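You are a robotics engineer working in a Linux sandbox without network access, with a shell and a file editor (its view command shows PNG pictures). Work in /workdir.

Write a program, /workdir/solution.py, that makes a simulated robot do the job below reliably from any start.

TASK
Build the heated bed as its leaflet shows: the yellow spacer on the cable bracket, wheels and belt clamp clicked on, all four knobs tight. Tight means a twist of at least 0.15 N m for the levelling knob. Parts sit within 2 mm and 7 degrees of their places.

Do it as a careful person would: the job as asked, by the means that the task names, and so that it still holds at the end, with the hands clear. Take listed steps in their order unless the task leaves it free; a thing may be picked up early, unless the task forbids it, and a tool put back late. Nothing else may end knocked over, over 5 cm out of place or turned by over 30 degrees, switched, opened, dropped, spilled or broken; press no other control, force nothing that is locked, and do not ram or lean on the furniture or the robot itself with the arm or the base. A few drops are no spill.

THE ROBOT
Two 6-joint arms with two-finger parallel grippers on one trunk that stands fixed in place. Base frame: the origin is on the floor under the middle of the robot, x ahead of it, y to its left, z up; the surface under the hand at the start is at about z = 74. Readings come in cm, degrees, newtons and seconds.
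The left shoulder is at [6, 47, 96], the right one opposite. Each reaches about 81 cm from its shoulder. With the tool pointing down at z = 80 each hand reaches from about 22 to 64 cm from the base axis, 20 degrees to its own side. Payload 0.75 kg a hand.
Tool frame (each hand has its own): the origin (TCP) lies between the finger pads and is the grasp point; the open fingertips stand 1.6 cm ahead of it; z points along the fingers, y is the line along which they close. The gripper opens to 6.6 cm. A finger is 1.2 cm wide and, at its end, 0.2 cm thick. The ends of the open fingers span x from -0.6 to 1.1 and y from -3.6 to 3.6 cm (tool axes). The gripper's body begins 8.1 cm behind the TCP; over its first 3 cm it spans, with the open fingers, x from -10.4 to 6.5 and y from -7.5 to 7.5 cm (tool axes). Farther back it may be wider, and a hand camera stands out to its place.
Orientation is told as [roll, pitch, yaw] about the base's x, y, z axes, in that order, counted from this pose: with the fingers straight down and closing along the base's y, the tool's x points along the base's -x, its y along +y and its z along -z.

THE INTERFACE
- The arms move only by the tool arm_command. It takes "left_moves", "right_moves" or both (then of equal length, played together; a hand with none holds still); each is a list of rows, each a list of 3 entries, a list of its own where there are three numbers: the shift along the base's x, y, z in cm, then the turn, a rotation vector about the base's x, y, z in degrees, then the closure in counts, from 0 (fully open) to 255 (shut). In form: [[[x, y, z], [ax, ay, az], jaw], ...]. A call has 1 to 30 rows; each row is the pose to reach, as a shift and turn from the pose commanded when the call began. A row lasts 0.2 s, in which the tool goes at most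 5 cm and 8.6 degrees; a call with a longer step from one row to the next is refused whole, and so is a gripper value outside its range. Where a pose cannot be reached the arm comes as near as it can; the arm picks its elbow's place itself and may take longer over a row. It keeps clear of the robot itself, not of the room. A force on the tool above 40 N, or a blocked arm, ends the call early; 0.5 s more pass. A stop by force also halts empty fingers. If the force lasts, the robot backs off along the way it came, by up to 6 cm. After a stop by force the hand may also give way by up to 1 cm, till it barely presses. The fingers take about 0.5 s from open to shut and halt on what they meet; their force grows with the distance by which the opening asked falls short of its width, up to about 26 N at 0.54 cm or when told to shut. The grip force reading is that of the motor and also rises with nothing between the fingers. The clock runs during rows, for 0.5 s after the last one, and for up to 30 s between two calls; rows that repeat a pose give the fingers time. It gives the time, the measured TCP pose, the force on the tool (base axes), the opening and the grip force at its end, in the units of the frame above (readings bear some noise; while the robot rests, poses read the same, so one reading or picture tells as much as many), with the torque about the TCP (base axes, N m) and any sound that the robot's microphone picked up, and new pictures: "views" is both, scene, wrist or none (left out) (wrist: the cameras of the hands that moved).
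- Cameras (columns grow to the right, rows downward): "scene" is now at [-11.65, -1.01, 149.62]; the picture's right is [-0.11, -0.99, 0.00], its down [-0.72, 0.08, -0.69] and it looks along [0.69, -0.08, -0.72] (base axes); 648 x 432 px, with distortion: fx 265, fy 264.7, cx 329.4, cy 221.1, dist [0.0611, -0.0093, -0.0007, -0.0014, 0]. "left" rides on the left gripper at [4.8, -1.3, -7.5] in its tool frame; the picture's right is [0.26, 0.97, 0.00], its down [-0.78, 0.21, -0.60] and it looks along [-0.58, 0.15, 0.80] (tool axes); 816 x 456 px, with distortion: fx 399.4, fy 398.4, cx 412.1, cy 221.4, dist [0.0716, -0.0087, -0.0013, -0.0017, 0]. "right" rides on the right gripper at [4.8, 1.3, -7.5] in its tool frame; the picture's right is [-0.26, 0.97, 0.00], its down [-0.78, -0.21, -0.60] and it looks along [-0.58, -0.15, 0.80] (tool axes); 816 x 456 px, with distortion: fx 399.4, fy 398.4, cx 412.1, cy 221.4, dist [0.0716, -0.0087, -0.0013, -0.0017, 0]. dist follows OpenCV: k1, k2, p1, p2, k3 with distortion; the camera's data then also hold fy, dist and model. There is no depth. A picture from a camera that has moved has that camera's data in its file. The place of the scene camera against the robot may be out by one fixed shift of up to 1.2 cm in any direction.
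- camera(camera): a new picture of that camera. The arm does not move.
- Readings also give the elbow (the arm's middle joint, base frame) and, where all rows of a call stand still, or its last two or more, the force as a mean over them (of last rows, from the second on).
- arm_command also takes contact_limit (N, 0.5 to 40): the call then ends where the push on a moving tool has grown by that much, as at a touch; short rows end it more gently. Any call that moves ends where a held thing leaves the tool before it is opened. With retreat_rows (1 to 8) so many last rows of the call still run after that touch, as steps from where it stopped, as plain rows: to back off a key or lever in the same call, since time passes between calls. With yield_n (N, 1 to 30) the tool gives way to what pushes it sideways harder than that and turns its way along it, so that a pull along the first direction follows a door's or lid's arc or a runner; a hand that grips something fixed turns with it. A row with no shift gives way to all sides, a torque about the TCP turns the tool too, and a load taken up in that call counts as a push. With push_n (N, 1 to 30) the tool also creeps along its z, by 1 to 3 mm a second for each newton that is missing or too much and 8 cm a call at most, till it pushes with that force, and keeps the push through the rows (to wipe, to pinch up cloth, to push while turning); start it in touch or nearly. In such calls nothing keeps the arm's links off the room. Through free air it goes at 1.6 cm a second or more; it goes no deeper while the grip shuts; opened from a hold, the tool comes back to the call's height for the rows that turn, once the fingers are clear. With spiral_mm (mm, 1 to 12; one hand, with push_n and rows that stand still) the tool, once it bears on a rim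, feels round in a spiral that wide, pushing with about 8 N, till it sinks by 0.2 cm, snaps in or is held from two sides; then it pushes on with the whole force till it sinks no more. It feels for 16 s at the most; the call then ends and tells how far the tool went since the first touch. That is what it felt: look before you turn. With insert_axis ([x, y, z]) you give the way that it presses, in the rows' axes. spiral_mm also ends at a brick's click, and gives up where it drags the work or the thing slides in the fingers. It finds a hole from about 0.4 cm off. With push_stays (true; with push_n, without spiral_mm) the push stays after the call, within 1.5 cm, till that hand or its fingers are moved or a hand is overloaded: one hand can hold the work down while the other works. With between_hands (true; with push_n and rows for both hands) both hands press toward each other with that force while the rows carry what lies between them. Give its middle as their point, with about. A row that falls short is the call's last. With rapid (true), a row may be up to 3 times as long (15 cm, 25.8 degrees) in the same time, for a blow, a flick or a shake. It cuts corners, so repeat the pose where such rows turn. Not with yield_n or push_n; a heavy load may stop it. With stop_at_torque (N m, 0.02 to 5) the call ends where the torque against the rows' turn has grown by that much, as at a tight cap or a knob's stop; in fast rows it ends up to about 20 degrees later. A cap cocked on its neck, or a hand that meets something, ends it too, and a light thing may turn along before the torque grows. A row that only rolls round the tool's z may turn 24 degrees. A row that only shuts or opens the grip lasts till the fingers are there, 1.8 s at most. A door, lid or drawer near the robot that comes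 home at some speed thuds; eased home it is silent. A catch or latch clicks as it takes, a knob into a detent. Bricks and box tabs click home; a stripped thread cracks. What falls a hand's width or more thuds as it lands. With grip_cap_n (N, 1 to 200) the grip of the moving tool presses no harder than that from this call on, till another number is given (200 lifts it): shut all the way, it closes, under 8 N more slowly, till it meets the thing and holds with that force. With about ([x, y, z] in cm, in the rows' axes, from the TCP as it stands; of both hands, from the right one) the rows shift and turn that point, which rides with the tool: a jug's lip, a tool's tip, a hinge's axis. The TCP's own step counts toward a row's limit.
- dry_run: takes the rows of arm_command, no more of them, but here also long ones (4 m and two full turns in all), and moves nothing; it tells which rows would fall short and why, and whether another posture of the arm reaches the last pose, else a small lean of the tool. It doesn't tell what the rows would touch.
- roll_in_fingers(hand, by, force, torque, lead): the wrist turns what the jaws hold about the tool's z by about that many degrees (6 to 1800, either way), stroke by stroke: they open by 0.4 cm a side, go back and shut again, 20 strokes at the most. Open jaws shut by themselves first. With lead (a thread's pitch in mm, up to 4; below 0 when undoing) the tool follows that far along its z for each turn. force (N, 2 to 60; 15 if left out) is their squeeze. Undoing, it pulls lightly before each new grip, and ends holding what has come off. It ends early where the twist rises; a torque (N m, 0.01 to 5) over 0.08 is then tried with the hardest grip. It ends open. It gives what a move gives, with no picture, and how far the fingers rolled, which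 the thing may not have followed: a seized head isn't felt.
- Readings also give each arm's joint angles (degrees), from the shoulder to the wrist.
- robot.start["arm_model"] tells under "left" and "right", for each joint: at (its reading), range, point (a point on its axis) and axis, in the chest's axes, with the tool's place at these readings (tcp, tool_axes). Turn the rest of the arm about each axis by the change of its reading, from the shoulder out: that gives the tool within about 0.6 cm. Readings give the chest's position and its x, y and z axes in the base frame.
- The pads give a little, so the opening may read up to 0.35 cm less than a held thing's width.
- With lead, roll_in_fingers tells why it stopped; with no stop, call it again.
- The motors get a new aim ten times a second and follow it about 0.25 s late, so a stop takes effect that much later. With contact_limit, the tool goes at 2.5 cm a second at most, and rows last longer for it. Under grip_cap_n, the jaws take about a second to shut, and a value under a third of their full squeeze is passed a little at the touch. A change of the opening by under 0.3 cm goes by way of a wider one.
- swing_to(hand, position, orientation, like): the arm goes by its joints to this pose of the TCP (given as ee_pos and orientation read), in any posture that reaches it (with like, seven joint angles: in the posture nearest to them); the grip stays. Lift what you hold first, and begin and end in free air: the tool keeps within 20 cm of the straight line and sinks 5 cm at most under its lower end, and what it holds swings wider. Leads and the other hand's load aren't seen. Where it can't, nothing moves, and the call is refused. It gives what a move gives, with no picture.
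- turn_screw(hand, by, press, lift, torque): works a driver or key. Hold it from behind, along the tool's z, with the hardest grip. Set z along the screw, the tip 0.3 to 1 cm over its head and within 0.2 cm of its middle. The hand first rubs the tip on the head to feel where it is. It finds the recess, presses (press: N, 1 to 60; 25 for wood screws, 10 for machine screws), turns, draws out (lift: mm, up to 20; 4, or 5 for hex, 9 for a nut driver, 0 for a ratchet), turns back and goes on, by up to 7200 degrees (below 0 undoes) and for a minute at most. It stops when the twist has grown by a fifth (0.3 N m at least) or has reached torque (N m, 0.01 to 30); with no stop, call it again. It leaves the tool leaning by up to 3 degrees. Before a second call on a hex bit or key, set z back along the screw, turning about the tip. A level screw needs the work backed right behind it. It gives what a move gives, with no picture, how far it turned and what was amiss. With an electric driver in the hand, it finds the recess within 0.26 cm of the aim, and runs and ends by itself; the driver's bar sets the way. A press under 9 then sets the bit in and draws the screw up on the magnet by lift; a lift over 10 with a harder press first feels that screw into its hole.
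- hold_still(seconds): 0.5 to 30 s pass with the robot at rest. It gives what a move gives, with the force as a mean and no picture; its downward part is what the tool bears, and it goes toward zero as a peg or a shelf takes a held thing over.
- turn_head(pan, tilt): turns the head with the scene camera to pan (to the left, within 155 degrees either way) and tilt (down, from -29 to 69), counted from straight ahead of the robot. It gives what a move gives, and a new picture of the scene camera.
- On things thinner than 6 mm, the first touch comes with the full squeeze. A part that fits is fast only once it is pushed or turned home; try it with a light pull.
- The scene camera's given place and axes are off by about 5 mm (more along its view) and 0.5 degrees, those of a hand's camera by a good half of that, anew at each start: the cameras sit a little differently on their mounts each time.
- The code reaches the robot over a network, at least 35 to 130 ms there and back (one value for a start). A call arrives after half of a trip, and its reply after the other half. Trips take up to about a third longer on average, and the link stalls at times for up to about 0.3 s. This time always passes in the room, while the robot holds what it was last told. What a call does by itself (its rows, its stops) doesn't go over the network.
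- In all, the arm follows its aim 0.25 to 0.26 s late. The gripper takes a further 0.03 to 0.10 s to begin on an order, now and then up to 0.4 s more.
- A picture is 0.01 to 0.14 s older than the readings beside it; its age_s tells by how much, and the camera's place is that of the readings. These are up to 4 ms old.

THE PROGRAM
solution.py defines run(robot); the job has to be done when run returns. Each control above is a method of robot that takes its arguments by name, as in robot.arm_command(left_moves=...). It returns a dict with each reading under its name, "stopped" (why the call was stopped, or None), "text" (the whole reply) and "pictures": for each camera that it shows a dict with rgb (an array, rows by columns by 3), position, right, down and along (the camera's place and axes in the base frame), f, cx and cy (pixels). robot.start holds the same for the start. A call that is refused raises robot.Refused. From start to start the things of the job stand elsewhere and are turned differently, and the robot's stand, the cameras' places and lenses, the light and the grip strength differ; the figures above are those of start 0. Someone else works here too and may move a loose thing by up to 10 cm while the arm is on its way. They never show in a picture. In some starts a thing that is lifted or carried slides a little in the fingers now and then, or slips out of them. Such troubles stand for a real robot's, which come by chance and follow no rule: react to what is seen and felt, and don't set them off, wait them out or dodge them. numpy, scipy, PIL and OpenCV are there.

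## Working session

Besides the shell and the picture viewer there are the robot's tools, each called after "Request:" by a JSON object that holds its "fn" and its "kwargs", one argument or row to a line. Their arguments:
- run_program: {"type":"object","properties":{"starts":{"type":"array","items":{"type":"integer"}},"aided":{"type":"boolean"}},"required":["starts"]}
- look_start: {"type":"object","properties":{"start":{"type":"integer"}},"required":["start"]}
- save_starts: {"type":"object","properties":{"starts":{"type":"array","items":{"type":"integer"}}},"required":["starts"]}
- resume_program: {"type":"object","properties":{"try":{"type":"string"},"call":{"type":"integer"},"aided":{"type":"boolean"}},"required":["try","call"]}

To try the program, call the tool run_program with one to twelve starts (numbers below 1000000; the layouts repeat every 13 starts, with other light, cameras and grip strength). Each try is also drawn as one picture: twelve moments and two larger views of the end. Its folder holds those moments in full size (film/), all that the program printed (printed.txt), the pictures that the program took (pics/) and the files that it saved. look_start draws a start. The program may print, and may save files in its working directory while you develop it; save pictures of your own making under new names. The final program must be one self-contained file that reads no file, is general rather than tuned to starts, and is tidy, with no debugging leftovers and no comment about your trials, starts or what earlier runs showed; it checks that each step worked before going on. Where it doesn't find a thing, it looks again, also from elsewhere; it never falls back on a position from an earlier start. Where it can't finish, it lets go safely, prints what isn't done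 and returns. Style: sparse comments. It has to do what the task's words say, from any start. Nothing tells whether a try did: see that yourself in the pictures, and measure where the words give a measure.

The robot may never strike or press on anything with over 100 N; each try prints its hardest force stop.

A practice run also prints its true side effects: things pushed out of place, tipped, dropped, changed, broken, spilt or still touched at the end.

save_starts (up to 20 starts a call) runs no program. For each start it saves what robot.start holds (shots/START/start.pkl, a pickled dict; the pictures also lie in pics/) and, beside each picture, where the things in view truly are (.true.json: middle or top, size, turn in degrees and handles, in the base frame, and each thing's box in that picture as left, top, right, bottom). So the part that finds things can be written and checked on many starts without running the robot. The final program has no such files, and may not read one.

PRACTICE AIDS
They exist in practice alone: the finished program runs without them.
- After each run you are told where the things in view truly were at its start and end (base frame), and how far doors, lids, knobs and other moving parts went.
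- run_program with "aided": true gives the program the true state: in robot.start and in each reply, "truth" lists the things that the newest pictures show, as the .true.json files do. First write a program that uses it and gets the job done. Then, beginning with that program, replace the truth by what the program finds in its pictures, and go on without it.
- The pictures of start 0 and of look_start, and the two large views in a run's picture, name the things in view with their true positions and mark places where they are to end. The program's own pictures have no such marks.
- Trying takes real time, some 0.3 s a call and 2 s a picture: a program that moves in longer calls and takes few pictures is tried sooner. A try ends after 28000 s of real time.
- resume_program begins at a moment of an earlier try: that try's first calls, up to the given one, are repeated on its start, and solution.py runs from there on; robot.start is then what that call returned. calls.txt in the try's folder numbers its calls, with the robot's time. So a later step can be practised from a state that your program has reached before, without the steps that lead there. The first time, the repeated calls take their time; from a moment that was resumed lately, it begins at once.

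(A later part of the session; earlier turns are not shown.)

```bash
cd /workdir && wc -l src/*.py dev/*.py dev/*.sh
```

```text
   137 src/s1_geom.py
   113 src/s2_shape.py
   192 src/s3_parts.py
   219 src/s4_vision.py
   267 src/s5_arm.py
    65 src/s6_calib.py
   195 src/s7_world.py
   439 src/s8_job.py
   300 src/s9_job.py
    35 dev/an1.py
    24 dev/an10.py
    14 dev/an11.py
    28 dev/an12.py
    17 dev/an2.py
    13 dev/an3.py
    34 dev/an4.py
    20 dev/an5.py
    33 dev/an6.py
    49 dev/an7.py
    11 dev/an8.py
    10 dev/an9.py
    76 dev/base0.py
    13 dev/calib_store.py
    70 dev/dv.py
    41 dev/e1.py
    40 dev/e10.py
    38 dev/e11.py
    50 dev/e12.py
     7 dev/e13.py
    18 dev/e14.py
    25 dev/e2.py
    28 dev/e3.py
    42 dev/e4.py
    13 dev/e5.py
     7 dev/e6.py
    21 dev/e7.py
    20 dev/e8.py
    14 dev/e9.py
     6 dev/ed.py
    25 dev/fing.py
    17 dev/geo.py
    41 dev/h2.py
    39 dev/harness.py
    23 dev/lay.py
    34 dev/mock.py
    53 dev/models.py
    16 dev/mont.py
    17 dev/rect0.py
     5 dev/show.py
     4 dev/t1.py
    15 dev/t10.py
    17 dev/t11.py
    12 dev/t2.py
     7 dev/t3.py
     7 dev/t4.py
    10 dev/t5.py
    10 dev/t6.py
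     9 dev/t7.py
    32 dev/t8.py
    10 dev/t9.py
     1 dev/w.py
     2 dev/build.sh
     2 dev/mk.sh
  3152 total
```

```bash
cd /workdir && cat src/s1_geom.py src/s2_shape.py src/s3_parts.py
```

```text
"""Assembles the heated bed: bracket, spacers, carriage, wheels, belt clamp, knobs.

Units are cm and degrees. Poses are 4x4 matrices in the base frame.
"""
import copy
import itertools

import cv2
import numpy as np
from scipy.optimize import least_squares
from scipy.spatial import ConvexHull
from scipy.spatial.transform import Rotation

# ---------------------------------------------------------------- geometry

UP = np.array([0.0, 0.0, 1.0])
TOOL_DOWN = np.diag([-1.0, 1.0, -1.0])
norm = np.linalg.norm
inv = np.linalg.inv


def turn(vector):
    return cv2.Rodrigues(np.radians(np.asarray(vector, float)))[0]


def turn_of(R):
    return Rotation.from_matrix(R).as_rotvec(degrees=True)


def rot_y(angle):
    c, s = np.cos(np.radians(angle)), np.sin(np.radians(angle))
    return np.array([[c, 0, s], [0, 1, 0], [-s, 0, c]])


def rot_z(angle):
    c, s = np.cos(np.radians(angle)), np.sin(np.radians(angle))
    return np.array([[c, -s, 0], [s, c, 0], [0, 0, 1]])


def pose(position=(0, 0, 0), R=None):
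    T = np.eye(4)
    T[:3, 3] = position
    if R is not None:
        T[:3, :3] = R
    return T


def flat(x, y, z, yaw=0.0):
    return pose((x, y, z), rot_z(yaw))


def apply(T, points):
    return np.asarray(points, float) @ T[:3, :3].T + T[:3, 3]


def shifted(T, shift):
    return pose(T[:3, 3] + shift, T[:3, :3])


def nudged(T, delta):
    """T shifted by delta[:3] and turned about its own origin by delta[3:]."""
    return pose(T[:3, 3] + delta[:3], turn(delta[3:]) @ T[:3, :3])


def difference(A, B):
    return np.r_[A[:3, 3] - B[:3, 3], turn_of(A[:3, :3] @ B[:3, :3].T)]


def heading(v):
    return float(np.degrees(np.arctan2(v[1], v[0])))


def yaw_of(T):
    return heading(T[:3, 0])


def tilt_of(T):
    return float(np.degrees(np.arccos(np.clip(T[2, 2], -1, 1))))


def wrap(angle, period=360.0):
    return (angle + period / 2) % period - period / 2


def unit(v):
    return v / np.maximum(norm(v, axis=-1, keepdims=True), 1e-9)


def onto(a, b):
    """The least rotation that takes direction a to direction b."""
    axis = np.cross(a, b)
    return turn(unit(axis) * np.degrees(np.arctan2(norm(axis), a @ b)))


# ---------------------------------------------------------------- kinematics

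UPPER_ARM, FOREARM, HAND, ELBOW_OFFSET = 30.59, 30.0, 19.975, 11.22
REACH = 59.6
TABLE, CRUISE = 74.0, 83.0


def shoulder(side):
    """side is 1 for the right arm and -1 for the left one."""
    return np.array([6.0, -47.0 * side, 96.0])


def chain(side, q):
    """Tool pose, and a point on each joint's axis with that axis."""
    base = shoulder(side)
    A = rot_z(side * q[0])
    elbow = base + (A @ rot_y(q[1] + ELBOW_OFFSET))[:, 2] * UPPER_ARM
    B = A @ rot_y(q[1] + q[2])
    wrist = elbow + B[:, 2] * FOREARM
    C = B @ rot_z(side * q[3])
    R = C @ rot_y(q[4]) @ rot_z(side * q[5])
    points = np.array([base, base, elbow, wrist, wrist, wrist])
    axes = np.array([side * UP, A[:, 1], A[:, 1], side * B[:, 2], C[:, 1], side * R[:, 2]])
    return pose(wrist + R[:, 2] * HAND, R), points, axes


def forward(side, q):
    return chain(side, q)[0]


def stretch(side, T):
    return norm(T[:3, 3] - T[:3, 2] * HAND - shoulder(side))


def joints(side, T):
    w = T[:3, 3] - T[:3, 2] * HAND - shoulder(side)
    d = np.clip(norm(w), 1.0, UPPER_ARM + FOREARM - 1e-3)
    bend = np.degrees(np.arccos((d * d - UPPER_ARM ** 2 - FOREARM ** 2) / (2 * UPPER_ARM * FOREARM)))
    rise = np.degrees(np.arccos(w[2] / norm(w))
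                      - np.arccos((d * d + UPPER_ARM ** 2 - FOREARM ** 2) / (2 * UPPER_ARM * d)))
    W = (rot_z(heading(w)) @ rot_y(rise + bend)).T @ T[:3, :3]
    return np.array([side * heading(w), rise - ELBOW_OFFSET, bend + ELBOW_OFFSET, side * heading(W[:, 2]),
                     np.degrees(np.arccos(W[2, 2])), side * heading([-W[2, 0], W[2, 1]])])


# ---------------------------------------------------------------- shapes

def hull_planes(points):
    planes = ConvexHull(np.asarray(points, float)).equations
    return planes[np.unique(planes.round(4), axis=0, return_index=True)[1]]


def circle(centre, radius, count, start=0.0, sweep=360.0):
    closed = abs(sweep) >= 360
    a = np.radians(start + np.linspace(0, sweep, count, endpoint=not closed))
    return np.c_[centre[0] + radius * np.cos(a), centre[1] + radius * np.sin(a)]


def rectangle(x0, x1, y0, y1):
    return np.array([[x0, y0], [x1, y0], [x1, y1], [x0, y1]], float)


def rounded(before, centre, radius, after):
    """The outline from one corner round a disc, anticlockwise, to another corner."""
    first, last = (heading(p - centre) + sign * np.degrees(np.arccos(radius / norm(p - centre)))
                   for p, sign in ((np.array(before), 1), (np.array(after), -1)))
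    return np.vstack([before, circle(centre, radius, 9, first, (last - first) % 360), after])


class Shape:
    """Edge samples that a camera can match, and convex solids that hide them.

    A sample holds: point (3), tangent (3), lighter side (1 left of the tangent seen from
    above, -1 right, 0 unknown), and whether it is fine detail. A colour is a hue and a saturation.
    """

    def __init__(self, colour=None):
        self.colour = colour
        self.samples = np.zeros((0, 8))
        self.rods = []
        self.corners, self.solids = [], []

    def solid(self, corners):
        self.corners.append(np.asarray(corners, float))
        self.solids.append(hull_planes(corners))

    def add(self, points, tangents, light=0, fine=False):
        rows = np.zeros((len(points), 8))
        rows[:, :3], rows[:, 3:6], rows[:, 6], rows[:, 7] = points, tangents, light, fine
        self.samples = np.vstack([self.samples, rows])

    def line(self, a, b, count, **kind):
        a, b = np.asarray(a, float), np.asarray(b, float)
        self.add(a + np.outer((np.arange(count) + 0.5) / count, b - a), unit(b - a), **kind)

    def loop(self, corners, z, count, closed=True, **kind):
        corners = np.c_[corners, np.full(len(corners), z)]
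        for k in range(len(corners) - (not closed)):
            self.line(corners[k], corners[(k + 1) % len(corners)], count, **kind)

    def ring(self, centre, radius, z, count, start=0.0, sweep=360.0, **kind):
        rim = circle(centre, radius, count, start, sweep)
        out = unit(rim - centre)
        self.add(np.c_[rim, np.full(count, z)], np.c_[-out[:, 1], out[:, 0], np.zeros(count)], **kind)

    def block(self, corners, z0, z1):
        self.solid([(x, y, z) for x, y in corners for z in (z0, z1)])

    def box(self, corners, z0, z1, count, **kind):
        self.block(corners, z0, z1)
        self.loop(corners, z0, count, **kind)
        self.loop(corners, z1, count, **kind)
        for x, y in corners:
            self.line((x, y, z0), (x, y, z1), max(2, count // 2), **kind)

    def rod(self, centre, radius, z0, z1, count, fine=False):
        self.block(circle(centre, radius, 20), z0, z1)
        self.rods.append((centre[0], centre[1], radius, z0, z1, count, fine))

    def joined(self, other, T):
        """This shape with another one that stands upright on it at T."""
        both = Shape()
        rows = other.samples.copy()
        rows[:, :3], rows[:, 3:6] = apply(T, rows[:, :3]), rows[:, 3:6] @ T[:3, :3].T
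        both.samples = np.vstack([self.samples, rows])
        both.rods = self.rods + [(*apply(T, (x, y, 0))[:2], radius, z0 + T[2, 3], z1 + T[2, 3], count, fine)
                                 for x, y, radius, z0, z1, count, fine in other.rods]
        both.corners = self.corners + [apply(T, corners) for corners in other.corners]
        both.solids = self.solids + [planes @ inv(T) for planes in other.solids]
        return both

    def seen_from(self, eye):
        """All samples, with the two outlines that each rod has from the eye."""
        rows = [self.samples]
        for x, y, radius, z0, z1, count, fine in self.rods:
            away = np.array([eye[0] - x, eye[1] - y])
            half = np.degrees(np.arccos(min(1.0, radius / max(norm(away), 1e-6))))
            for px, py in circle((x, y), radius, 2, heading(away) - half, 2 * half):
                row = np.tile([px, py, 0, 0, 0, 1, 0, fine], (count, 1))
                row[:, 2] = z0 + (z1 - z0) * (np.arange(count) + 0.5) / count
                rows.append(row)
        return np.vstack(rows)


def hidden(eye, points, solids, margin):
    """Which points have one of the solids, grown by the margin, between them and the eye."""
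    rays = points - eye
    covered = np.zeros(len(points), bool)
    for planes in solids:
        rate = rays @ planes[:, :3].T
        gap = margin - planes[:, :3] @ eye - planes[:, 3]
        along = gap / np.where(np.abs(rate) < 1e-9, 1e-9, rate)
        enter = np.where(rate <= -1e-9, along, 0.0).max(axis=1)
        leave = np.where(rate > -1e-9, along, 1.0).min(axis=1)
        covered |= (enter < leave) & (enter < 1)
    return covered


# ---------------------------------------------------------------- the kit and the gripper

PLATE_HALF, PLATE_TOP, DECK, SCREW_TOP = 11.75, 0.3, 2.1, 3.6
SCREWS = np.array([(-8.5, 8.5), (8.5, 8.5), (8.5, -8.5), (-8.5, -8.5)])
STUDS = np.array([(-3.1, 4.0), (3.1, 4.0), (3.1, -4.0), (-3.1, -4.0)])
CARRIAGE_TOP, STUD_SHOULDER, STUD_TOP, PIN_TOP = 0.4, 1.1, 2.1, 1.1
FINGERTIP, PAD_MIDDLE, OPEN = 1.6, 0.35, 6.6
WOOD, REST_TOP = (33, 0.35), 1.8


def plate_shape():
    """Its y axis points to the edge with the connector, which stands beside the first screw."""
    shape = Shape()
    outline = rectangle(-PLATE_HALF, PLATE_HALF, -PLATE_HALF, PLATE_HALF)
    shape.block(outline, 0, PLATE_TOP)
    shape.loop(outline, PLATE_TOP, 64, light=-1)
    for screw in SCREWS:
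        shape.rod(screw, 0.195, PLATE_TOP + 0.1, SCREW_TOP - 0.1, 12)
    connector = rectangle(-6.6, -5.0, 9.12, 10.12)
    shape.box(connector, PLATE_TOP, 0.92, 4, fine=True)
    shape.block(connector, 0.92, 1.12)
    lanes = np.linspace(7.084, -7.042, 25)
    for k, y in enumerate(lanes):
        for sign in (1, -1):
            shape.line((-9.8, y - 0.15 * sign, PLATE_TOP), (9.8, y - 0.15 * sign, PLATE_TOP), 12,
                       light=sign, fine=True)
        if k < 24:
            end = (-1) ** k
            shape.line((10.5 * end, lanes[k + 1], PLATE_TOP), (10.5 * end, y, PLATE_TOP), 3, light=end, fine=True)
            shape.line((10.2 * end, lanes[k + 1], PLATE_TOP), (10.2 * end, y, PLATE_TOP), 1, light=-end, fine=True)
    return shape


def carriage_shape():
    """The two pins stand on its y axis."""
    shape = Shape()
    arm = rounded((4.798, 3.104), SCREWS[1], 1.196, (3.893, 5.598))
    mirrors = np.sign(SCREWS)
    shape.block(np.vstack([arm[[0, -1]] * mirror for mirror in mirrors]), 0, CARRIAGE_TOP)
    for mirror, screw, stud in zip(mirrors, SCREWS, STUDS):
        shape.block(arm * mirror, 0, CARRIAGE_TOP)
        shape.loop(arm[:2] * mirror, CARRIAGE_TOP, 12, closed=False)
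        shape.loop(arm[1:-1] * mirror, CARRIAGE_TOP, 1, closed=False)
        shape.loop(arm[-2:] * mirror, CARRIAGE_TOP, 12, closed=False)
        shape.ring(screw, 0.25, CARRIAGE_TOP, 8, fine=True)
        shape.box(circle(stud, 0.52, 6, 30), CARRIAGE_TOP, STUD_SHOULDER, 2, fine=True)
        shape.rod(stud, 0.25, STUD_SHOULDER, STUD_TOP - 0.2, 4, fine=True)
        shape.ring(stud, 0.15, STUD_TOP, 6, fine=True)
    for sign in (1, -1):
        shape.loop(arm[0] * [[sign, 1], [sign, -1]], CARRIAGE_TOP, 20, closed=False)
        shape.loop(arm[-1] * [[1, sign], [-1, sign]], CARRIAGE_TOP, 24, closed=False)
        shape.rod((0, 1.1 * sign), 0.15, CARRIAGE_TOP, PIN_TOP - 0.1, 3, fine=True)
        shape.ring((0, 1.1 * sign), 0.1, PIN_TOP, 5, fine=True)
    return shape


def bracket_shape():
    """Its origin is the hole; mounted, its axes are those of the plate."""
    shape = Shape((-141, 0.48))
    outline = np.vstack([rounded((1.4, 2.1), np.zeros(2), 1.0, (4.0, 0.1)), (4.0, 2.1)])
    shape.block(outline, 0, 0.3)
    shape.block(rectangle(1.6, 3.8, 2.1, 4.8), 0, 0.3)
    for z in (0, 0.3):
        shape.loop(outline[:2], z, 6, closed=False)
        shape.loop(outline[1:-2], z, 1, closed=False)
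        shape.loop(outline[-3:], z, 7, closed=False)
        shape.line((2.0, 4.8, z), (3.4, 4.8, z), 3)
    shape.ring((0, 0), 0.225, 0.3, 10, fine=True)
    shape.loop(rectangle(1.86, 3.55, 0.55, 1.64), 0.3, 4)
    for x in (1.6, 3.4):
        shape.box(rectangle(x, x + 0.4, 2.2, 4.8), 0, 1.4, 3)
    return shape


def spacer_shape(height, colour):
    shape = Shape(colour)
    shape.rod((0, 0), 0.785, 0, height, 7)
    shape.ring((0, 0), 0.78, 0.04, 28)
    shape.ring((0, 0), 0.785, height - 0.01, 28)
    shape.ring((0, 0), 0.225, height - 0.01, 12, fine=True, light=-1)
    return shape


def wheel_shape():
    shape = Shape()
    shape.rod((0, 0), 1.19, 0.21, 0.79, 3)
    shape.block(circle((0, 0), 0.98, 20), 0, 1.0)
    for radius, z in ((0.98, 0), (1.19, 0.21), (1.19, 0.79), (0.98, 1.0)):
        shape.ring((0, 0), radius, z, 24, fine=radius < 1)
    shape.ring((0, 0), 0.757, 1.0, 32, light=1)
    shape.ring((0, 0), 0.29, 1.0, 12, fine=True, light=-1)
    return shape


def clamp_shape():
    shape = Shape((122, 0.33))
    shape.box(rectangle(-0.7, 0.7, -1.8, 1.8), 0, 0.8, 5)
    for x in (-0.7, 0.13):
        shape.box(rectangle(x, x + 0.57, -1.8, 1.8), 0.8, 1.4, 5)
    return shape


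def knob_shape():
    shape = Shape((3, 0.6))
    lobes = circle((0, 0), 2.25 + 0.13 * np.cos(np.arange(48) * np.pi / 2), 48)
    shape.loop(lobes, 1.4, 2)
    shape.loop(lobes, 0.3, 1)
    for first in (0, 4):
        shape.block(lobes[(np.arange(48) + 1 - first) % 8 < 3], 0.3, 1.4)
    shape.block(circle((0, 0), 0.9, 12), 0, 0.3)
    shape.ring((0, 0), 0.395, 1.4, 16, fine=True)
    shape.ring((0, 0), 0.235, 1.4, 12, fine=True, light=-1)
    return shape


def screw_shape():
    shape = Shape()
    shape.rod((0, 0), 0.195, PLATE_TOP, SCREW_TOP, 12)
    return shape


def finger_shape(width):
    wedge = ([(x, y, FINGERTIP) for x in (-0.08, 0.82) for y in (0, 0.2)]
             + [(x, y, -3.6) for x in (-2.05, 2.0) for y in (0.5, 2.2)])
    root = [(x, y, z) for x, z in ((2, -3.5), (-2.05, -3.5), (2.85, -4.5), (3.2, -5.5), (3, -6.8), (-3.3, -6.8))
            for y in (0.5 if x < 0 else 0.75, 2.3)]
    shape = Shape()
    for sign in (1, -1):
        for points in (wedge, root):
            shape.solid([(x, sign * (y + width / 2), z) for x, y, z in points])
    return shape


def gripper_points(closed, opened):
    """Points on the fingers as they go from one opening to the other, and on the gripper's body."""
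    fingers = [(0.37 + u * (0.45 + back * (0.23 if u > 0 else 0.38)), sign * y, FINGERTIP - back)
               for back in np.r_[np.arange(0, 3, 0.3), np.arange(3, 8.5, 0.7)]
               for u in np.linspace(-1, 1, 5) for sign in (1, -1)
               for y in np.linspace(closed / 2, opened / 2 + min(0.2 + 0.39 * back, 2.3), 6)]
    body = [(x, y, z) for x in np.linspace(-10.4, 6.5, 22) for y in np.linspace(-7.5, 7.5, 20)
            for z in (-8.1, -9.5, -11, -13) if z == -8.1 or x in (-10.4, 6.5) or abs(y) == 7.5]
    camera = [(x, y, -7.0) for x in (3.5, 4.5, 5.5, 6.5) for y in np.linspace(-3.5, 3.5, 9)]
    return np.array(fingers + body + camera)


class Pinch:
    """Where a part is gripped, in its own frame.

    The fingertips come to the point, the tool faces one of the headings, and the part lies at pad on the tool's x.
    """

    def __init__(self, width, headings, point=(0, 0, 0.45), pad=PAD_MIDDLE):
        self.width, self.headings, self.point, self.pad = width, headings, np.array(point, float), pad

    def hold(self, facing, lean):
        """The tool's pose in the part's frame."""
        R = rot_z(facing) @ rot_y(-lean) @ TOOL_DOWN
        rise = 0.4 * np.cos(np.radians(lean)) + 0.35 * abs(np.sin(np.radians(lean)))
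        return pose(self.point + rise * UP - R @ [self.pad, 0, FINGERTIP - 0.4], R)

    def opening(self, skew=0):
        return min(OPEN, self.width + 1.8 + abs(skew) / 30)


class Kind:
    """A sort of part. It looks the same after a turn by the period (0: any turn).

    It is mounted with its first pinch, by a tool that leans by no more than the given angle.
    """

    def __init__(self, name, shape, period, lean, *pinches):
        self.name, self.shape, self.period, self.lean, self.pinches = name, shape, period, lean, pinches
        self.corners = np.vstack(shape.corners)
        self.height = self.corners[:, 2].max()
        self.middle = (self.corners.min(axis=0) + self.corners.max(axis=0)) / 2
        self.radius = norm((self.corners - self.middle)[:, :2], axis=1).max()


PLATE = plate_shape()
ALL_ROUND = range(0, 360, 15)
BRACKET = Kind("bracket", bracket_shape(), 360, 25,
               Pinch(2.2, (90, 270), (2.7, 3.3, 0.45)), Pinch(2.6, (0, 180), (1.8, 3.5, 0.5)))
SHORT_SPACER = Kind("yellow spacer", spacer_shape(1.5, (47, 0.6)), 0, 15, Pinch(1.6, ALL_ROUND))
TALL_SPACER = Kind("orange spacer", spacer_shape(1.8, (16, 0.6)), 0, 15, Pinch(1.6, ALL_ROUND))
CARRIAGE = Kind("carriage", carriage_shape(), 180, 0, Pinch(2.5, (0, 180), (0, 0, CARRIAGE_TOP + 0.15)))
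WHEEL = Kind("wheel", wheel_shape(), 0, 15, Pinch(2.35, ALL_ROUND, (0, 0, 0.35)))
CLAMP = Kind("belt clamp", clamp_shape(), 180, 15, Pinch(1.4, (90, 270)), Pinch(3.6, (0, 180)))
KNOB = Kind("knob", knob_shape(), 30, 0, Pinch(4.65, range(15, 360, 30), pad=0.05))
SCREW = Kind("screw", screw_shape(), 0, 20, Pinch(0.4, ALL_ROUND, (0, 0, SCREW_TOP - 0.7)))
KINDS = (BRACKET, SHORT_SPACER, TALL_SPACER, CARRIAGE, WHEEL, CLAMP, KNOB)
```

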